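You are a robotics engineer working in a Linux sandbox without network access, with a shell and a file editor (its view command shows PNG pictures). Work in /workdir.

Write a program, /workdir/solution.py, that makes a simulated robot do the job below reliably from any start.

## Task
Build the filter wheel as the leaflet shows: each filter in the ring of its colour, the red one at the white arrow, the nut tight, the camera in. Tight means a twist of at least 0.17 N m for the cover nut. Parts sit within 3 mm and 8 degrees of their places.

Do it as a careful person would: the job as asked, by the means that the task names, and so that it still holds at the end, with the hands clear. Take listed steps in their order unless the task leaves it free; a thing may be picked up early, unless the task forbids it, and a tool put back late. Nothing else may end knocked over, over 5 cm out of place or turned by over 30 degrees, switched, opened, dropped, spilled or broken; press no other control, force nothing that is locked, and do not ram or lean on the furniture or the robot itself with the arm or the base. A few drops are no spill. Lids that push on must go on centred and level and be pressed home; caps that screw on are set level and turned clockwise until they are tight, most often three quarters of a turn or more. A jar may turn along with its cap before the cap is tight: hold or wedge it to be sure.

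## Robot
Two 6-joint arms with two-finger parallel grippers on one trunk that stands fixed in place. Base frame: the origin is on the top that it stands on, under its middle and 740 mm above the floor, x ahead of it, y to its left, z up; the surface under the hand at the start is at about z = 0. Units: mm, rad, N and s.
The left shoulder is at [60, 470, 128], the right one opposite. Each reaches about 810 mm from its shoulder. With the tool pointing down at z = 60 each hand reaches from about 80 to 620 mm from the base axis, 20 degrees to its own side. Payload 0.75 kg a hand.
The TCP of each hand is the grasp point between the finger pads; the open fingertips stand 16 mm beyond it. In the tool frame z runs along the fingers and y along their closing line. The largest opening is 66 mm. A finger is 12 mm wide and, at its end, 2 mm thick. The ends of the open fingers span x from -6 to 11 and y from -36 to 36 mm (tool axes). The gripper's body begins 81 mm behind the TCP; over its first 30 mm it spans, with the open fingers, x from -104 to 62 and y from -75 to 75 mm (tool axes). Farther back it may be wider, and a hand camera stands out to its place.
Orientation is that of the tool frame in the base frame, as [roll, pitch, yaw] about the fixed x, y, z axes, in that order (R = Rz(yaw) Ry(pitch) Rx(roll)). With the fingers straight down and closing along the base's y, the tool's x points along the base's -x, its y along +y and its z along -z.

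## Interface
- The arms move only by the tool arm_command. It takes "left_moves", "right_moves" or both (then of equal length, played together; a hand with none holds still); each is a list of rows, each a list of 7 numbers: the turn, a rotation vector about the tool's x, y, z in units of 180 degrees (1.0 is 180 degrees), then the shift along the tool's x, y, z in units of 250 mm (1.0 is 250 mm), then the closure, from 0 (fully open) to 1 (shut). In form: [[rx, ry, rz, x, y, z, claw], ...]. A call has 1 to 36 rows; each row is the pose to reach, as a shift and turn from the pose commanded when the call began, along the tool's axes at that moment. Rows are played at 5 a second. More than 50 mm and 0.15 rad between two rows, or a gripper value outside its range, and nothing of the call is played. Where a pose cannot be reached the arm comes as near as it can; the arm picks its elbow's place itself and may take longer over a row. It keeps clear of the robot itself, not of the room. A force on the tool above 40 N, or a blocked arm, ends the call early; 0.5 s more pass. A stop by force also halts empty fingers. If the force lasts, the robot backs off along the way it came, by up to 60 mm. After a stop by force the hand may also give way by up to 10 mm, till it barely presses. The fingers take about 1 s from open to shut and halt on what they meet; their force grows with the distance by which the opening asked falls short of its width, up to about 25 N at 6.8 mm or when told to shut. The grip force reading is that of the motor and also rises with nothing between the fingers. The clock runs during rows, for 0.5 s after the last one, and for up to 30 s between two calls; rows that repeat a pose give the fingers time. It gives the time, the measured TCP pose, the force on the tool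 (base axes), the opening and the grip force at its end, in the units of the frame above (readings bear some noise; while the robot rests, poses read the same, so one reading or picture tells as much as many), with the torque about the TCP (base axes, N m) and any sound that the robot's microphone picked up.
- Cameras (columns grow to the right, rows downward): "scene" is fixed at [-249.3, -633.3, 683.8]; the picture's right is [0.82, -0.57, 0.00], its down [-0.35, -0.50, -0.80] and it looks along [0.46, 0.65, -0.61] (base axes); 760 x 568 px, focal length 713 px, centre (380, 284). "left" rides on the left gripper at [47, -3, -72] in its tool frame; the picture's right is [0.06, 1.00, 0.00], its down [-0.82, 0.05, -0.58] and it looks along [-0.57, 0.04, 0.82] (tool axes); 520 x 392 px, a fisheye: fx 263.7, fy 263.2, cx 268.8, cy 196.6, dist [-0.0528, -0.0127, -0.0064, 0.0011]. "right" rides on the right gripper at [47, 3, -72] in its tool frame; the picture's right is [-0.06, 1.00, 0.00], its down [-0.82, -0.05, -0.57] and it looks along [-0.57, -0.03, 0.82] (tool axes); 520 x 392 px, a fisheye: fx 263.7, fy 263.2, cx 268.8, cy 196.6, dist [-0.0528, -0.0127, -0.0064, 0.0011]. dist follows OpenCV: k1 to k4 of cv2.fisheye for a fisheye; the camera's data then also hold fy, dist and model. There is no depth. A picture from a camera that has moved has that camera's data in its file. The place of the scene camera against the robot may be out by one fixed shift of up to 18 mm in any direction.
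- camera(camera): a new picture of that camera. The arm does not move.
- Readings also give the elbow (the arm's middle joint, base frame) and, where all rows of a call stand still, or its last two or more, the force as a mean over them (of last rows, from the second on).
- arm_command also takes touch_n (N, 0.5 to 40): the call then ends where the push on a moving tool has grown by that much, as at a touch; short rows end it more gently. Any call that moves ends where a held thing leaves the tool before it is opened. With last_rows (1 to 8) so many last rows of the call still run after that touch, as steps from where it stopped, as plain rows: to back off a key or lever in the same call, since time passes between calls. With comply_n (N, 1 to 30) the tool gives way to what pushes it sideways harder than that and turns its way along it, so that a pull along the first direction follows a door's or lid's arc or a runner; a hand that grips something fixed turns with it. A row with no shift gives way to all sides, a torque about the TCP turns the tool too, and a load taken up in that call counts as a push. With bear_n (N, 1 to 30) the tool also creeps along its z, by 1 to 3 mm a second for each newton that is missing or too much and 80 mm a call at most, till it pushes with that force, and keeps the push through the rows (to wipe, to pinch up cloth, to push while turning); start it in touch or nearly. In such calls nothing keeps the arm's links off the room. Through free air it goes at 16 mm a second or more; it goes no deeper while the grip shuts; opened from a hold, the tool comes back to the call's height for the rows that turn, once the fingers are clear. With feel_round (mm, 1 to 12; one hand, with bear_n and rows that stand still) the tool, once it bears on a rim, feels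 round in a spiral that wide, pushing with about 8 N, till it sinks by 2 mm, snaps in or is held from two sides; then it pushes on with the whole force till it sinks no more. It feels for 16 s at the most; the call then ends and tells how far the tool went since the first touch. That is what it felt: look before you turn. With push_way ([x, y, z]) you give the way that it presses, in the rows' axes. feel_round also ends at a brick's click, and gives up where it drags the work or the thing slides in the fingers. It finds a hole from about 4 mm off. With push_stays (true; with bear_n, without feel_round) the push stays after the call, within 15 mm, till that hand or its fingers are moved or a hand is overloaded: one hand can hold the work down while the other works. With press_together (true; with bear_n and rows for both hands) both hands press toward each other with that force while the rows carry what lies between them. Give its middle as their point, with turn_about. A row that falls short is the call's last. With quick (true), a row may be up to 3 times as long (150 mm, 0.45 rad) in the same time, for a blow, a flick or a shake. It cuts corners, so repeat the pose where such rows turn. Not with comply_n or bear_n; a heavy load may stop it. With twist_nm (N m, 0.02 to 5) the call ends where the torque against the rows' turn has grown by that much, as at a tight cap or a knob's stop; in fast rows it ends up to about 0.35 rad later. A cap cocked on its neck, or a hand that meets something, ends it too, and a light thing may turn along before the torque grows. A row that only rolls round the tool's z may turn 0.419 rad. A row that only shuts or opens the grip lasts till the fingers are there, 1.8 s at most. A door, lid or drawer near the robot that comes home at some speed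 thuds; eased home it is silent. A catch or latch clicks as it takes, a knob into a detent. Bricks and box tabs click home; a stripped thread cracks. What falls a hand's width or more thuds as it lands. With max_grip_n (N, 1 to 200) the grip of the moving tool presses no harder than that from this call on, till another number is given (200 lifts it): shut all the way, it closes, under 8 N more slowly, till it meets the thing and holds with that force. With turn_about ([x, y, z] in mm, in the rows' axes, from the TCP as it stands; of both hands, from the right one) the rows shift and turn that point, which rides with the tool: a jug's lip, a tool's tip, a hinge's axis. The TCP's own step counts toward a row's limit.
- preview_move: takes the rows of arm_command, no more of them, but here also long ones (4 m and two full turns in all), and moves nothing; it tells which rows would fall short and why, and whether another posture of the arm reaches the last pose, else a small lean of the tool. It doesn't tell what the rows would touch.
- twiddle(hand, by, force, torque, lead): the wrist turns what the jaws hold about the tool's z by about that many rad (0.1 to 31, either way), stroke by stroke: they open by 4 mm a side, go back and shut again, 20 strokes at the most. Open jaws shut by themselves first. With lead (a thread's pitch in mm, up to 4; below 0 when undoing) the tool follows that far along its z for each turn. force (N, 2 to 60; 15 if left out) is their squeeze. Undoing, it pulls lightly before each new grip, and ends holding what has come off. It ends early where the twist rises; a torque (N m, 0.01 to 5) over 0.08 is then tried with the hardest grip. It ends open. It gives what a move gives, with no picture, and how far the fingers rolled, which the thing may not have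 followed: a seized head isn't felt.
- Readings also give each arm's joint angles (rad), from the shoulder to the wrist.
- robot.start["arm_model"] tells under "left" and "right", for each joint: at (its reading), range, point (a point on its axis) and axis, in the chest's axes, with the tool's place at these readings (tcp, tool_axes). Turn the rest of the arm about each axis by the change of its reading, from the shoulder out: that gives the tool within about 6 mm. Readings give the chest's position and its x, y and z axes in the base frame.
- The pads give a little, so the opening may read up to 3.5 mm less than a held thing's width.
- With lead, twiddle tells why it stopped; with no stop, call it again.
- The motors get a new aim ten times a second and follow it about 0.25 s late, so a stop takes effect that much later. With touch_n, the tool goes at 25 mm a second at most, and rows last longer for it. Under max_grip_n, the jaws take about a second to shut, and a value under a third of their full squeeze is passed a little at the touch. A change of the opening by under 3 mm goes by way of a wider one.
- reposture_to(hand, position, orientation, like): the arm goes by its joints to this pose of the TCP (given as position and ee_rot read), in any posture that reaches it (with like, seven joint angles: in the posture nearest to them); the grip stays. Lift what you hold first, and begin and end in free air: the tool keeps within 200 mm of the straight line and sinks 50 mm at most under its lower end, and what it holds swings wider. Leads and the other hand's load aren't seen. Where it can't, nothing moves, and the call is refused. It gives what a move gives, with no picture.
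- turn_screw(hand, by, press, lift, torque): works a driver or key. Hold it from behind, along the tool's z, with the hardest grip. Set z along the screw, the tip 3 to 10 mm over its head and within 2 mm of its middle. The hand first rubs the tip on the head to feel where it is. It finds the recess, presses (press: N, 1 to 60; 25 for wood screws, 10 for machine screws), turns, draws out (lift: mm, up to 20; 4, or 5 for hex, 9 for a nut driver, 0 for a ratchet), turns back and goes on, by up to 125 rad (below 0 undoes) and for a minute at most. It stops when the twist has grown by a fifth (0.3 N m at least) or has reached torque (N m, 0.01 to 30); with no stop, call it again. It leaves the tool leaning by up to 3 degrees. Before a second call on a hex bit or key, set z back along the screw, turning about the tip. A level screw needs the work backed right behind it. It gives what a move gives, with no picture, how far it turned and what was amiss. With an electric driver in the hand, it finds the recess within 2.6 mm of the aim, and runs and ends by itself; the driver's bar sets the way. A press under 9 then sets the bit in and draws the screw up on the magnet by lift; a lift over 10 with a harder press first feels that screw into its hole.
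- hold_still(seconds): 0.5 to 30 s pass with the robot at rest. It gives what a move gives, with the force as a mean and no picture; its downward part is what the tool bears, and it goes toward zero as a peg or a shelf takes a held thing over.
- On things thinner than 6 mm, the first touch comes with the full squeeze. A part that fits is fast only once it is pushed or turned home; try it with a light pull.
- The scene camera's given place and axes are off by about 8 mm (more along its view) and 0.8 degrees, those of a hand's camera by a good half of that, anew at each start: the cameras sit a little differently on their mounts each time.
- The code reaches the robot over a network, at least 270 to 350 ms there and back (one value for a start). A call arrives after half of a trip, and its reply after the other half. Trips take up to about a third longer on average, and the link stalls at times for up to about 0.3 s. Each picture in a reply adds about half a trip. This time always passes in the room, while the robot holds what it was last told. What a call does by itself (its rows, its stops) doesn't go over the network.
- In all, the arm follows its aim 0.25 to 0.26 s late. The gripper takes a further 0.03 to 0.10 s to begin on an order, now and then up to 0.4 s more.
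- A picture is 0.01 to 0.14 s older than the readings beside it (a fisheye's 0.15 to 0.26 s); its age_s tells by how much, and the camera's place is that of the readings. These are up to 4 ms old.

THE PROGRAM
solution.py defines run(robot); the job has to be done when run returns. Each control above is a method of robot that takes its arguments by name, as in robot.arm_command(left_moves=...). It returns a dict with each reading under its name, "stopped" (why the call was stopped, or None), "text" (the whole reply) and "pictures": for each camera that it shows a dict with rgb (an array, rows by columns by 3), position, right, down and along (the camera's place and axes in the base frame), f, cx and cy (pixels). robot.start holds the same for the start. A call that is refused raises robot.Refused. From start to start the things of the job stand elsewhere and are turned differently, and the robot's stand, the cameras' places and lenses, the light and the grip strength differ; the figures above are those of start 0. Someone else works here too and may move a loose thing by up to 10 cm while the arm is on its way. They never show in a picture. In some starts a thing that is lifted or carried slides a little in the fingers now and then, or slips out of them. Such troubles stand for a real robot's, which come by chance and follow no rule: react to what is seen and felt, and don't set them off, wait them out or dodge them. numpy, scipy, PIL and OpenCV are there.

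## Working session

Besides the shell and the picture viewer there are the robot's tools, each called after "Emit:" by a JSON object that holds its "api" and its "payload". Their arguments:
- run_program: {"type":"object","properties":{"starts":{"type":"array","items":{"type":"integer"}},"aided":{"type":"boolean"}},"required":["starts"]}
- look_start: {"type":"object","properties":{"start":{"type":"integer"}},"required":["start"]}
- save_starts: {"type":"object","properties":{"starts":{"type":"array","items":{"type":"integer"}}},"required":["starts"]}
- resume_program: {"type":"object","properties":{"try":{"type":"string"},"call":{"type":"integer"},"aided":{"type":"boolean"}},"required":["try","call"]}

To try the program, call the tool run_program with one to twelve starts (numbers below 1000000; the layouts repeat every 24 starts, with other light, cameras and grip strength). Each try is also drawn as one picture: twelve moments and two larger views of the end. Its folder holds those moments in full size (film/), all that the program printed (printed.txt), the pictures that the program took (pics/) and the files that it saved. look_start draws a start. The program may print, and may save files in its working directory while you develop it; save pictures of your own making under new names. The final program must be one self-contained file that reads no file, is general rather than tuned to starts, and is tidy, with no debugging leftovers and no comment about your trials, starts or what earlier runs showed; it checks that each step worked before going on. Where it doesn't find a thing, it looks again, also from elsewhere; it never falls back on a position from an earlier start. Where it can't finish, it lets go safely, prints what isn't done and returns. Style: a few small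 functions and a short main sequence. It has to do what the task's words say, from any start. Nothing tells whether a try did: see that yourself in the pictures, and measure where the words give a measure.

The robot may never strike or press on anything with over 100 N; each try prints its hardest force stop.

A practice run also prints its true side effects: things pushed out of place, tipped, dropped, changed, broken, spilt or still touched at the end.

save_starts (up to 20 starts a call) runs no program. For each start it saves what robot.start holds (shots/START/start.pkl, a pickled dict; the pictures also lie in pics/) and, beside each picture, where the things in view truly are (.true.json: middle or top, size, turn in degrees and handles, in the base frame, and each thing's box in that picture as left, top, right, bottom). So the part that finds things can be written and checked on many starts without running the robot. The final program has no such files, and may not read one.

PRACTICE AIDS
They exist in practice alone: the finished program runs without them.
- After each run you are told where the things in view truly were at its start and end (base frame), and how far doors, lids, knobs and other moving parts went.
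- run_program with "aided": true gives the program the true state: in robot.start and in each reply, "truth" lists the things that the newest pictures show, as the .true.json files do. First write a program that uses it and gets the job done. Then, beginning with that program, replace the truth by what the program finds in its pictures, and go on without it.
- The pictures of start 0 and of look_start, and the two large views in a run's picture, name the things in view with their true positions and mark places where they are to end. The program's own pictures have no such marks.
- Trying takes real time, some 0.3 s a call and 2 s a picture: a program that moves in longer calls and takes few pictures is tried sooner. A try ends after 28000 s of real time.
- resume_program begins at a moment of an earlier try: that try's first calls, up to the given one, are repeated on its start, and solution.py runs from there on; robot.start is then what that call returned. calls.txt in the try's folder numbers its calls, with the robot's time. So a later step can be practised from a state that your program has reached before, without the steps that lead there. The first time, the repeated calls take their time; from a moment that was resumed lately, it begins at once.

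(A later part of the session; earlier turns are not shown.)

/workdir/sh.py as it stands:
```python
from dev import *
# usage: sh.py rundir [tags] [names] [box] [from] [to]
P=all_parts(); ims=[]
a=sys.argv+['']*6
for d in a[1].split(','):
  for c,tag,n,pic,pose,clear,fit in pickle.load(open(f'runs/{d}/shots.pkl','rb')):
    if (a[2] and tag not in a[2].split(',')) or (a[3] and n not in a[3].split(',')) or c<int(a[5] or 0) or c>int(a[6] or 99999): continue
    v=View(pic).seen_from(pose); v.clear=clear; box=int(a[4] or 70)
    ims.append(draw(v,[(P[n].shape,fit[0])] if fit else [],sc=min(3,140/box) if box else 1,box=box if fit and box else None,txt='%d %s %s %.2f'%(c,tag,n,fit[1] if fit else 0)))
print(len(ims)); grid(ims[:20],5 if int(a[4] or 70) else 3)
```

View /workdir/v/a.png

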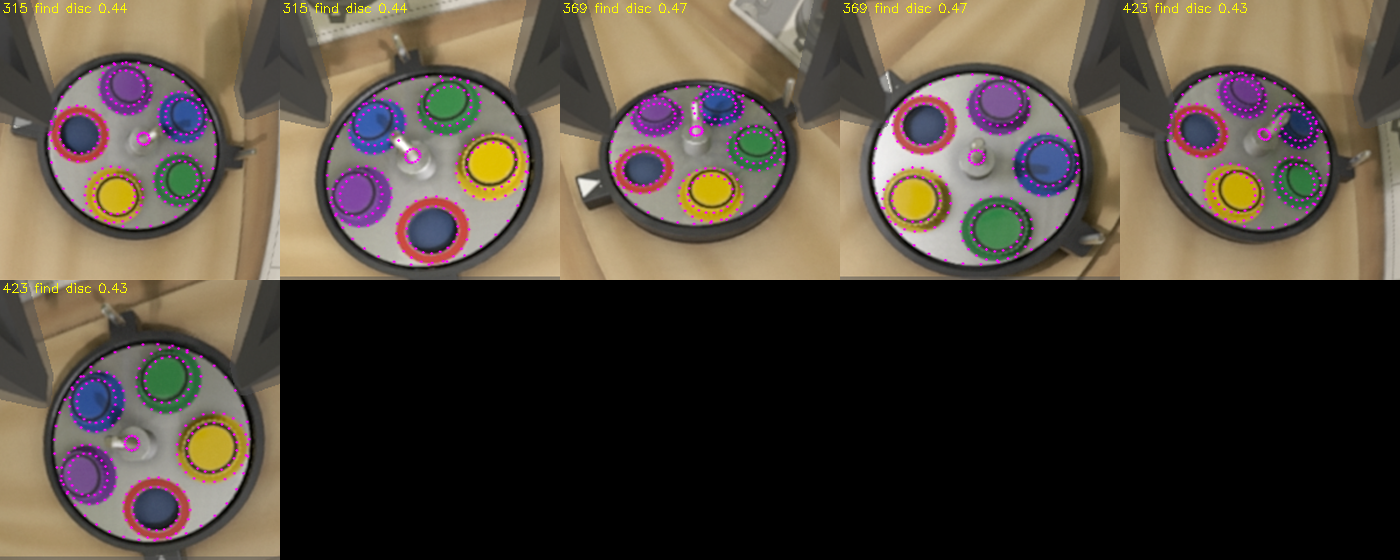

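```bash
cd /workdir && awk '/===== nut 1/{p=1} /===== camera 1/{p=0} p' runs/038_start121/log.txt | grep -v "down\|turned\|housing None\|in hand" | cut -c1-150 | head -40; python3 sh.py 038_start121 find,hover,refit nut 45
```

```text
 666 1114 ===== nut 1
 670 1123 find nut [ 184.2 -297.1   19.2] 0.92 [ 185.7 -298.4   15.6] tilt 1.2 2 | [ 185.5 -298.3   15.5] tilt 0.6 | [ 185.7 -298.1   15. ] tilt 0.5 |
 671 1123 cost 5.3 lean 0.0 None
 673 1131 hover 0.88 0.85 [ 185.6 -298.3   15.9] tilt 1.0
 676 1137 at grip [ 0.5 -0.3  0.1 -0.  -0.1  0.3]
 681 1146    > arm_command stopped in row 14 (right hand): the held thing left the tool; the commanded pose is now the measured one
 681 1146 TROUBLE the right hand was stopped in row 14 (right hand): the held thing left the tool; the commanded pose is now the measured one
 687 1158 ===== nut 2
 691 1166   refit cover 0.66 [-0.1 -0.3  0.1 -0.   0.2  0.1]
 691 1166   review cover [-0.1 -0.3  0.1] tilt 0.2 yaw 0.1 None
 695 1175 REVERSED
 695 1175 find nut [245.8 -22.9  18.5] 0.08 [246.6 -16.2  16.1] tilt 178.1 0 | [ 223.1 -125.9   15.4] tilt 1.1 | [ 226.2 -101.5   59. ] tilt 29.5 | [ 
 699 1183 find nut [ 223.1 -126.    17.4] 0.87 [ 224.1 -125.9   16.2] tilt 2.6 2 | [ 223.8 -125.7   15.4] tilt 3.6 | [ 225.  -125.6   13.8] tilt 5.2
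 700 1183 cost 5.4 lean 0.0 None
 702 1192 hover 0.83 0.87 [ 224.3 -125.9   16.1] tilt 2.0
 707 1201 at grip [ 0.1 -0.1 -0.2  0.1  0.2 -0.2]
 713 1208   refit cover 0.65 [-0.3 -0.2  0.   0.2 -0.3 -0.1]
 720 1218 over seat [ 1.3  1.  18.8  0.5 -0.2  0. ] None None
 730 1236 stroke 0.12 4.4
 734 1243 regrip 0.66 [-0.8 -1.3 -6.2  1.4  0.3  0. ] 5.0 None None
 747 1267 stroke 0.10 3.8
 751 1274 regrip 0.77 [-1.6 -3.1 -8.2 -1.  -0.  -0. ] 4.4 None None
 764 1298 stroke 0.10 2.2
 768 1304 regrip 0.77 [ 0.1  0.3 -1.3  0.2 -0.8 -0. ] 2.8 None None
 781 1329 stroke 0.10 1.4
 785 1336 regrip 0.72 [-0.3 -1.3 -7.2 -0.4 -0.7 -0. ] 2.1 None None
 798 1360 stroke 0.12 -3.9
 802 1367 regrip 0.40 [ 0.6 -0.6 -7.3 -0.6 -0.5 -0. ] -3.0 None None
 814 1390 stroke 0.14 -5.7
 818 1397 regrip 0.55 [ 0.  -2.1 -2.5 -0.7 -0.3 -0. ] -4.5 None None
 827 1409    > arm_command stopped in row 3 (right hand): the torque grew by the amount asked; the commanded pose is now the measured one
 829 1412    > arm_command stopped in row 6 (right hand): the torque grew by the amount asked; the commanded pose is now the measured one
 831 1415 stroke 0.34 -6.3
 839 1432   refit nut 0.86 [ 2.   0.4  6.3  2.9 -3.6 -0. ]
 839 1432   refit cover 0.72 [ 0.5  0.3 -0.1 -0.2  0.  -0.5]
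 839 1432   review nut [-0.1 -0.2  0.1] tilt 1.8 yaw 0.0 None
 839 1432   review cover [ 0.2  0.  -0.1] tilt 0.2 yaw 0.6 None
13
```

View /workdir/v/a.png

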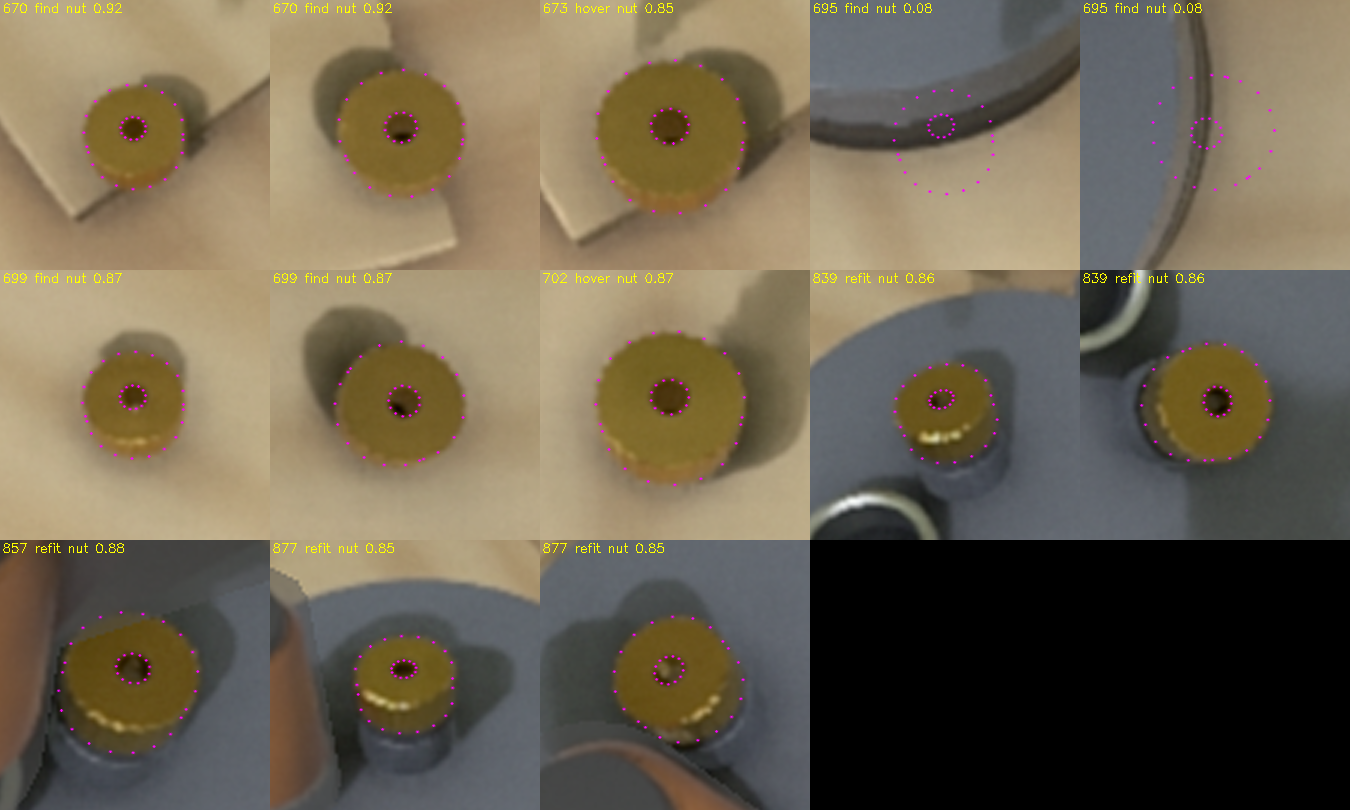

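```bash
cd /workdir && ls && wc -l src/* && cat build.sh && cat src/10_head.py src/20_view.py src/30_shapes.py
```

```text
__pycache__
base0.py
base1.py
build.sh
c1.py
c10.py
c2.py
c3.py
c4.py
c5.py
c6.py
c7.py
c8.py
c9.py
cal.pkl
cal2.pkl
cal3.pkl
d1.py
d10.py
d11.py
d2.py
d3.py
d4.py
d5.py
d6.py
d7.py
d8.py
d9.py
dbg.py
dev.py
drop.py
dv.py
e1.py
e5.py
e6.py
e7.py
e8.py
e9.py
ed.py
exp1.py
exp2.py
exp3.py
exp4.py
fing.pkl
g1.py
g10.py
g2.py
g3.py
g4.py
g5.py
g6.py
g7.py
g8.py
g9.py
h1.py
h10.py
h11.py
h12.py
h2.py
h3.py
h4.py
h5.py
h6.py
h7.py
h8.py
h9.py
ins.py
k1.py
k2.py
k3.py
k4.py
kin.py
mem.py
mont.py
n1.py
n2.py
n3.py
n4.py
n5.py
n6.py
nuthead.py
nutlog.py
old_016.py
p1.py
pics
poses.pkl
probe.py
q1.py
q1.txt
q2.py
q3.py
replay.py
runs
sh.py
shots
solution.py
src
src_022
src_028
src_033
src_035
stage.py
stage2.py
stage3.py
start0
t1.py
t2.py
t3.py
tab.py
tab.txt
tab2.py
v
wide.pkl
   83 src/10_head.py
  191 src/20_view.py
  133 src/30_shapes.py
  196 src/40_arm.py
  140 src/50_find.py
  186 src/60_plan.py
  217 src/70_look.py
  240 src/80_work.py
 1386 total
#!/bin/bash
# usage: build.sh [extra files]   (no extra files: final build without debug lines)
cd /workdir
if [ $# -eq 0 ]; then cat src/[1-8]*.py | grep -v '#D$' | sed -e :a -e '/^\n*$/{$d;N;ba' -e '}' > solution.py; else cat src/[1-8]*.py "$@" > solution.py; fi
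python3 -m py_compile solution.py && wc -l solution.py
"""Builds the filter wheel: disc, five filters, cover, nut, camera. Lengths in mm, angles in rad."""
import contextlib
import functools
import itertools

import cv2
import numpy as np
from scipy import ndimage
from scipy.optimize import least_squares
from scipy.spatial.transform import Rotation

X, Y, Z = np.eye(3)
DOWN = np.diag([-1.0, 1.0, -1.0])


class Trouble(Exception):
    """A step did not work."""


# ---------------------------------------------------------------- geometry

def turn(vector):
    return cv2.Rodrigues(np.asarray(vector, float))[0]


def turn_vector(matrix):
    return Rotation.from_matrix(matrix[:3, :3]).as_rotvec()


def frame(position=(0, 0, 0), axes=np.eye(3)):
    pose = np.eye(4)
    pose[:3, :3], pose[:3, 3] = axes, position
    return pose


def inverse(pose):
    return frame(-pose[:3, :3].T @ pose[:3, 3], pose[:3, :3].T)


def carry(pose, points):
    return np.asarray(points, float) @ pose[:3, :3].T + pose[:3, 3]


def nudge(pose, change):
    """The pose shifted by change[:3] and turned about its origin by change[3:], in base axes."""
    return frame(pose[:3, 3] + change[:3], turn(change[3:]) @ pose[:3, :3])


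def gap(pose, other):
    """The change that takes other to pose."""
    return np.r_[pose[:3, 3] - other[:3, 3], turn_vector(pose[:3, :3] @ other[:3, :3].T)]


def shifted(pose, shift):
    return frame(pose[:3, 3] + shift, pose[:3, :3])


def unit(vector):
    return vector / (np.linalg.norm(vector, axis=-1, keepdims=True) + 1e-12)


def wrap(angle):
    return (angle + np.pi) % (2 * np.pi) - np.pi


def heading(vector):
    return np.arctan2(vector[1], vector[0])


def tilt(pose):
    return np.arccos(np.clip(pose[2, 2], -1, 1))


def swing(source, target):
    """The shortest turn from one direction to another."""
    axis = np.cross(source, target)
    return turn(unit(axis) * np.arctan2(np.linalg.norm(axis), source @ target))


def levelled(pose):
    return frame(pose[:3, 3], swing(pose[:3, 2], Z) @ pose[:3, :3])


# ---------------------------------------------------------------- pictures

# A colour is (log red/green, log green/blue); a contrast adds log brightness and is inside less outside.
WOOD = np.array([0.19, 0.37])
COLOURS = {"red": (0.93, 0.28), "yellow": (0.17, 1.35), "green": (-0.68, 0.62), "blue": (-0.33, -0.5),
           "purple": (0.37, -0.55), "orange": (0.68, 1.0), "brass": (0.25, 1.05)}
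DARKER, LIGHTER = np.array([0, 0, -1.0]), np.array([0, 0, 1.0])
GREY_ON_WOOD, BLACK_ON_WOOD = np.r_[-WOOD, 0], np.r_[-WOOD, -0.3]


def contrast(colour, behind=(0, 0)):
    return np.r_[np.subtract(COLOURS[colour], behind), 0]


def sample(image, pixels):
    rows = [pixels[..., 1], pixels[..., 0]]
    if image.ndim == 2:
        return ndimage.map_coordinates(image, rows, np.float32, order=1)
    return np.stack([sample(image[..., k], pixels) for k in range(image.shape[2])], -1)


class View:
    """A fisheye picture, its colours balanced on the wood, with the joint readings at which it was taken."""

    def __init__(self, picture, joints=None):
        self.picture, self.joints, self.rgb, self.lens = picture, joints, picture["rgb"], picture["dist"]
        self.focal = np.array([picture["f"], picture["fy"]])
        self.centre = np.array([picture["cx"], picture["cy"]])
        red, green, blue = np.moveaxis(np.log(cv2.GaussianBlur(np.float32(self.rgb), (0, 0), 0.7) + 6), -1, 0)
        self.tone = np.dstack([red - green, green - blue, np.maximum(np.maximum(red, green), blue)])
        wood = (abs(self.tone[..., :2] - [0.25, 0.47]) < [0.23, 0.28]).all(-1) & (self.tone[..., 2] > 4.1)
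        self.tone -= (np.median(self.tone[wood], 0) - np.r_[WOOD, 0]) if wood.mean() > 0.03 else np.array([0, 0, 5])
        self.pose = self.clear = None

    def seen_from(self, pose):
        """Sets the camera's pose. All of the picture but its rim counts as clear."""
        height, width = self.rgb.shape[:2]
        rows, columns = np.indices((height, width))
        self.pose, self.clear = pose, np.hypot(columns - width / 2, rows - height / 2) < width / 2 - 8
        self.clear[:3] = self.clear[-3:] = False
        return self

    def bend(self, angle):
        return 1 + sum(k * angle ** (2 * n + 2) for n, k in enumerate(self.lens))

    def project(self, points):
        local = carry(inverse(self.pose), points)
        side = np.hypot(local[..., 0], local[..., 1]) + 1e-9
        angle = np.minimum(np.arctan2(side, local[..., 2]), 1.4)
        return local[..., :2] * (angle * self.bend(angle) / side)[..., None] * self.focal + self.centre

    def hide(self, points, margin=5):
        """Leaves out the part of the picture that the hull of these points covers."""
        mask = np.zeros(self.clear.shape, np.uint8)
        hull = cv2.convexHull(np.int32(self.project(points).round()))
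        cv2.fillConvexPoly(mask, hull, 1)
        cv2.polylines(mask, [hull], True, 1, 2 * margin + 1)
        self.clear &= mask == 0

    def shows(self, pixels):
        return sample(self.clear.view(np.uint8), pixels) > 0.9

    def share(self, colour):
        """How much each pixel looks like the colour, from 0 to 1."""
        if colour == "clutter":
            return np.maximum(self.share("not wood"), (self.tone[..., 2] < -0.9) * self.clear)
        if colour == "not wood":
            return np.clip(np.linalg.norm(self.tone[..., :2] - 1.2 * WOOD, axis=-1) / 0.1 - 2.2, 0, 1) * self.clear
        origin = WOOD if colour in ("yellow", "orange", "brass") else np.zeros(2)
        way = np.array(COLOURS[colour]) - origin
        chroma = self.tone[..., :2] - origin
        along, across = chroma @ way / (way @ way), abs(chroma @ [way[1], -way[0]]) / (way @ way)
        like = np.clip(along / 0.2 - 1.6, 0, 1) * np.clip((0.5 - across / (abs(along) + 0.1)) / 0.15, 0, 1)
        like *= self.tone[..., 2] > -1.5
        if colour == "brass":  # It is paler than yellow paint, and its glare is white.
            pale = np.clip(6 - 3 * cv2.dilate(along, np.ones((3, 3))), 0, 1)
            like = np.maximum(like * pale, self.rgb[..., :2].min(-1) > 245)
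        return np.float32(like * self.clear)

    def from_above(self, image, places):
        """The image's values at a grid of places, weighted by how steeply these are seen."""
        steep = np.clip(unit(self.pose[:3, 3] - places)[..., 2] - 0.45, 0, 1)
        return steep * cv2.remap(np.float32(image), np.float32(self.project(places)), None, cv2.INTER_LINEAR)


# ---------------------------------------------------------------- outlines and their fit
# An outline is rows of: point, tangent, outward direction, contrast.

def edge(points, tangents, outward, colour):
    return np.hstack([np.broadcast_to(part, points.shape) for part in (points, tangents, outward, colour)])


def circle(centre, radius, colour, middle=0.0, half=np.pi):
    count = max(4, int(half * (4 + radius / 7)))
    angles = middle + half * (2 * (np.arange(count) + 0.5) / count - 1)
    outward = np.c_[np.cos(angles), np.sin(angles), np.zeros(count)]
    return edge(np.add(centre, radius * outward), np.cross(Z, outward), outward, colour)


def line(start, end, outward, colour, count=6):
    points = np.linspace(start, end, count + 2)[1:-1]
    return edge(points, unit(np.subtract(end, start)), outward, colour)


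def facing(centre, radius, eye):
    """Middle and half width of the arc of an upright cylinder that faces the eye."""
    way = eye[:2] - centre[:2]
    return heading(way), np.arccos(min(1.0, radius / (np.linalg.norm(way) + 1e-9)))


def flanks(centre, radius, low, high, eye, colour, count=6):
    middle, half = facing(np.array(centre), radius, eye)
    ways = [turn(Z * (middle + side * half))[:, 0] for side in (1, -1)]
    return np.vstack([line(centre + radius * way + low * Z, centre + radius * way + high * Z, way, colour, count)
                      for way in ways])[:2 * count * (half > 0.5)]


def drum(radius, low, high, eye, colour):
    """The silhouette of a cylinder about the z axis."""
    middle, half = facing(np.zeros(3), radius, eye)
    parts = [flanks(np.zeros(3), radius, low, high, eye, colour, max(2, int((high - low) / 4)))]
    for height, way in ((high, 1), (low, -1)):
        face_seen = way * (eye[2] - height) > 0
        rim = circle(height * Z, radius, colour, middle + np.pi * face_seen, np.pi - half if face_seen else half)
        rim[:, 6:9] += way * Z * (not face_seen) * 9 if half > 0.3 else 0
        parts.append(rim[:len(rim) * int(face_seen or half > 0.3)])
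    return np.vstack(parts)


def beside(outline, eye, height, radius):
    """The points of an outline whose lines of sight miss a disc about the z axis."""
    share = (height - outline[:, 2:3]) / (eye[2] - outline[:, 2:3])
    return outline[np.linalg.norm(outline[:, :2] + share * (eye[:2] - outline[:, :2]), axis=1) > radius]


def find_edges(view, pose, outline, reach):
    """Looks across each outline point for its edge. Gives the points seen, their edges, normals and strengths."""
    points = carry(pose, outline[:, :3])
    pixels = view.project(points)
    keep = view.shows(pixels)
    outline, points, pixels = outline[keep], points[keep], pixels[keep]
    along = unit(view.project(points + 0.1 * outline[:, 3:6] @ pose[:3, :3].T) - pixels)
    normals = np.c_[along[:, 1], -along[:, 0]]
    outward = view.project(points + 0.1 * outline[:, 6:9] @ pose[:3, :3].T) - pixels
    normals *= np.where((normals * outward).sum(1) < 0, -1, 1)[:, None]
    steps = np.arange(-reach - 1.5, reach + 1.6, 0.5)
    across = pixels[:, None] + steps[:, None] * normals[:, None]
    tones = (sample(view.tone, across) * unit(outline[:, None, 9:])).sum(-1)
    drop, steps = (tones[:, :-4] - tones[:, 4:]) * view.shows(across[:, 2:-2]), steps[2:-2]
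    rgb = sample(view.rgb, across)
    sharp = np.linalg.norm(rgb[:, 1:-3] - rgb[:, 3:-1], axis=-1)
    best = 1 + np.argmax((np.sqrt(np.maximum(drop, 0)) * np.exp(-0.5 * (steps / reach) ** 2))[:, 1:-1], 1)
    near = abs(np.arange(len(steps)) - best[:, None]) <= 2
    peak, rows = 1 + np.argmax((sharp * near)[:, 1:-1], 1), np.arange(len(best))
    before, top, after = sharp[rows, peak - 1], sharp[rows, peak], sharp[rows, peak + 1]
    offset = steps[peak] + 0.5 * np.clip(0.5 * (after - before) / np.maximum(2 * top - before - after, 1e-3), -1, 1)
    trust = np.clip(drop[rows, best] / np.linalg.norm(outline[:, 9:], axis=1) / 0.17 - 0.4, 0, 1)
    return outline[:, :3], pixels + offset[:, None] * normals, normals, trust


def edge_misses(view, poses, points, edges, normals):
    """For each pose, by how many pixels the points miss their edges."""
    placed = points @ poses[:, :3, :3].transpose(0, 2, 1) + poses[:, None, :3, 3]
    return ((view.project(placed) - edges) * normals).sum(-1)


class Fit:
    """The pose of an outline in some views, drawn towards a guess of the given spread (three mm, three rad)."""

    def __init__(self, views, shape, guess, spread, search=4):
        self.pose, prior = guess, np.diag(1 / np.square(spread))
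        distance = min(np.linalg.norm(view.pose[:3, 3] - guess[:3, 3]) for view in views)
        widest = max(3, search * views[0].focal[0] / distance)
        for reach in [widest, *np.geomspace(widest, 2, 2 + int(2.5 * np.log(widest / 2))), 2]:
            outlines = [shape(carry(inverse(self.pose), view.pose[:3, 3])) for view in views]
            found = [find_edges(view, self.pose, outline, reach) for view, outline in zip(views, outlines)]
            trust = np.concatenate([edges[3] for edges in found])
            for _ in range(2):
                poses = np.array([nudge(self.pose, change) for change in np.vstack([np.zeros(6), 1e-4 * np.eye(6)])])
                misses = np.hstack([edge_misses(view, poses, *edges[:3]) for view, edges in zip(views, found)])
                miss, slopes = misses[0], (misses[1:] - misses[0]) / 1e-4
                weighted = slopes * trust / (1 + (miss / (0.22 * reach)) ** 2) / (0.5 * reach) ** 2
                self.certainty = weighted @ slopes.T
                pull = weighted @ miss + prior @ gap(self.pose, guess)
                self.pose = nudge(self.pose, -np.linalg.solve(self.certainty + prior, pull))
        self.score = (trust * np.exp(-miss ** 2)).sum() / max(len(trust), 0.35 * sum(map(len, outlines)))

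    def __lt__(self, other):
        return self.score < other.score


# ---------------------------------------------------------------- the parts
# Each part's frame has its origin in the middle of its underside.
# The white arrow, the red ring and the camera's port lie along -x.

FILTERS = ("red", "yellow", "green", "blue", "purple")
RINGS = {colour: turn(Z * k * 2 * np.pi / 5) @ [-42, 0, 6] for k, colour in enumerate(FILTERS)}
PORT = np.array([-42, 0, 29.5])
ORDER = ("disc", *FILTERS[::-1], "cover", "nut", "camera")
# For each part: what it sits on, where, and how far above that it first meets its guide.
SEATS = {"disc": ("housing", 10 * Z, 51), "cover": ("housing", 17.2 * Z, 43),
         "nut": ("cover", 31 * Z, 12), "camera": ("cover", PORT - 10.7 * Z, 11),
         **{colour: ("disc", RINGS[colour] - 3.6 * Z, 4) for colour in FILTERS}}
# The ways in which a round part may lie after a fall, as (tilt, number of headings).
FALLEN = [(0, 1), (0.5, 6), (np.pi / 2, 12), (np.pi, 1)]


def finger_shape(eye):
    """The edges of the open fingers, in the tool frame."""
    corners = np.array([[8.5, 33, 16.7], [-1.8, 32.87, 16.5], [-28.56, 40.45, -56.5],
                        [7.9, 35.6, 16.1], [15.7, 51, -20.9]])
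    parts = []
    for mirror in ([1, 1, 1], [1, -1, 1]):
        near, far, root, back, shoulder = corners * mirror
        parts += [line(near, far, -Y * mirror, DARKER, 5), line(far, root, -Y * mirror, DARKER, 14),
                  line(back, shoulder, X, DARKER, 10)]
    return np.vstack(parts)


def arrow_shape(eye):
    corners = np.array([[-73.85, 0, 17.2], [-88.6, 8.5, 17.2], [-88.6, -8.5, 17.2]])
    return np.vstack([line(corners[k], corners[k - 1], corners.mean(0) - corners[k - 2], LIGHTER, 5) for k in range(3)])


def housing_shape(eye):
    middle, half = facing(np.zeros(3), 72, eye)
    rim = np.vstack([circle(17 * Z, 72, GREY_ON_WOOD + 0.08 * DARKER, middle + np.pi, np.pi - half),
                     circle(0 * Z, 71.5, BLACK_ON_WOOD, middle, half)[:99 * (half > 0.3)]])
    shaft = [flanks(np.zeros(3), 3.8, 15, 38, eye, LIGHTER), flanks(np.zeros(3), 3.1, 45, 57, eye, LIGHTER)]
    return np.vstack([rim[abs(rim[:, 1]) > 16], circle([-42, 0, 10.1], 14, contrast("blue")), *shaft, arrow_shape(eye)])


def disc_shape(eye):
    parts = [circle(6 * Z, 63, GREY_ON_WOOD), circle(21 * Z, 4.15, DARKER)]
    for colour, centre in RINGS.items():
        parts += [circle(centre, 20.3, contrast(colour)), circle(centre, 14.35, -contrast(colour, WOOD / 2))]
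    return np.vstack(parts)


def cover_shape(eye):
    middle, half = facing(np.zeros(3), 72, eye)
    rim = np.vstack([circle(17.3 * Z, 72, GREY_ON_WOOD, middle + np.pi, np.pi - half),
                     circle(0 * Z, 72, GREY_ON_WOOD, middle, half)[:99 * (half > 0.3)]])
    return np.vstack([rim[rim[:, 0] < 71], circle(31 * Z, 4.3, DARKER), circle(PORT, 19.5, LIGHTER),
                      circle(PORT, 16.25, DARKER), circle([81, 0, 17.3], 9.7, GREY_ON_WOOD, 0, 2.2),
                      circle([81, 0, 17.3], 3.3, -GREY_ON_WOOD)])


def filter_top(eye):
    """The black ring alone: a filter's body does not stand out from the ring of its colour."""
    return np.vstack([circle(12.5 * Z, 14.6, DARKER), circle(12.5 * Z, 12.27, LIGHTER)])


def filter_shape(colour, eye):
    """A coloured body on a dark spigot."""
    body = drum(16.07, 4.07, 10.2, eye, contrast(colour, WOOD))
    if eye[2] < -20:
        return np.vstack([beside(body, eye, 0, 14.2), circle(0 * Z, 14.2, DARKER)])
    return np.vstack([body] + [filter_top(eye)] * int(eye[2] > 20))


def nut_shape(eye):
    """A head on a boss."""
    brass, hole = contrast("brass", WOOD), circle(15 * Z * (eye[2] > 0), 3.17, DARKER)
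    boss = beside(drum(7, 0, 4.1, eye, brass), eye, 4.1, 13.5)
    return np.vstack([drum(12.44, 4.1, 15, eye, brass), boss] + [hole] * int(abs(eye[2] - 7.5) > 28))


def camera_shape(eye):
    """An orange body between a silver nose and a black cap."""
    orange, (middle, half) = contrast("orange", WOOD), facing(np.zeros(3), 18.25, eye)
    if eye[2] - 60 > 0.7 * np.hypot(*eye[:2]):
        return np.vstack([beside(drum(18.4, 12, 56, eye, orange), eye, 60, 16),
                          drum(15.2, 57.5, 60, eye, DARKER - contrast("orange") / 2)])
    nose, cap = drum(15.7, 0, 12, eye, GREY_ON_WOOD), drum(15.3, 56, 60, eye, 2 * DARKER)
    parts = [flanks(np.zeros(3), 18.25, 12, 56, eye, orange, 14), nose[nose[:, 2] < 9][::2], cap[cap[:, 2] > 59.9]]
    for height, way, colour in ((12, -1, [1, 1, -1]), (56, 1, [-0.5, -0.5, 1.6])):
        rim = circle(height * Z, 15.6 if way * (eye[2] - height) > 0 else 18.25, np.array(colour), middle, 0.85 * half)
        parts.append(np.c_[rim[:, :6], np.tile(way * Z, (len(rim), 1)), rim[:, 9:]])
    return np.vstack(parts)


class Part:
    """A round part: its look, its bulk as (x, radius, height) cylinders, the (width, height) of its grip,
    the (tilt, number of headings) in which it may lie, and where it was last seen."""

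    def __init__(self, name, colour, outline, bulk, grip, lies):
        self.name, self.colour, self.outline, self.bulk, self.grip, self.lies = name, colour, outline, bulk, grip, lies
        self.radius, self.height = bulk[0][1:]
        self.round, self.core = len(bulk) == 1, {"camera": 34, "nut": 9.5}.get(name, self.height / 2)
        self.spread = np.array([10, 10, 8] + [min(0.25, 5 / self.radius)] * 2 + [0.4])
        self.pose, self.leads, self.handled, self.placed, self.seated = None, [], False, False, False
        self.hull = np.vstack([circle([x, 0, z], radius, DARKER)[:, :3]
                               for x, radius, height in bulk for z in (0, height)])

    def shape(self, eye):
        return filter_top(eye) if self.placed and self.name in FILTERS else self.outline(eye)

    def middle(self, pose=None):
        """The middle of what bears its colour."""
        return carry(self.pose if pose is None else pose, self.core * Z)

    def guesses(self, place, floor):
        for angle, count in FALLEN if self.handled and self.round else self.lies:
            height = floor + self.core * abs(np.cos(angle)) + self.radius * np.sin(angle) * (angle > 1)
            for step in range(count):
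                axes = turn(Z * step * 2 * np.pi / count) @ turn(Y * angle)
                yield frame(place + (height - place[2]) * Z - axes[:, 2] * self.core, axes)


def all_parts():
    upright_or_lying, flat_or_leaning = [(0, 1), (np.pi / 2, 12)], [(0, 1), (0.5, 6)]
    housing_bulk = [(0, 72, 17), (0, 6, 59), (81.5, 6, 41), (-81, 10, 17)]
    cover_bulk = [(0, 72, 17.3), (-42, 19.5, 29.5), (81, 10, 17.3)]
    parts = [Part("housing", "not wood", housing_shape, housing_bulk, None, [(0, 12)]),
             Part("disc", "not wood", disc_shape, [(0, 63, 6), (0, 8, 21)], (20, 9.5), [(0, 16)]),
             Part("cover", "not wood", cover_shape, cover_bulk, (26, 20.5), [(0, 16)]),
             Part("nut", "brass", nut_shape, [(0, 12.5, 15)], (25, 7), upright_or_lying),
             Part("camera", "orange", camera_shape, [(0, 18.5, 60)], (37, 36), upright_or_lying)]
    parts += [Part(colour, colour, functools.partial(filter_shape, colour), [(0, 16, 12.5)], (32, 6.3), flat_or_leaning)
              for colour in FILTERS]
    return {part.name: part for part in parts}
```

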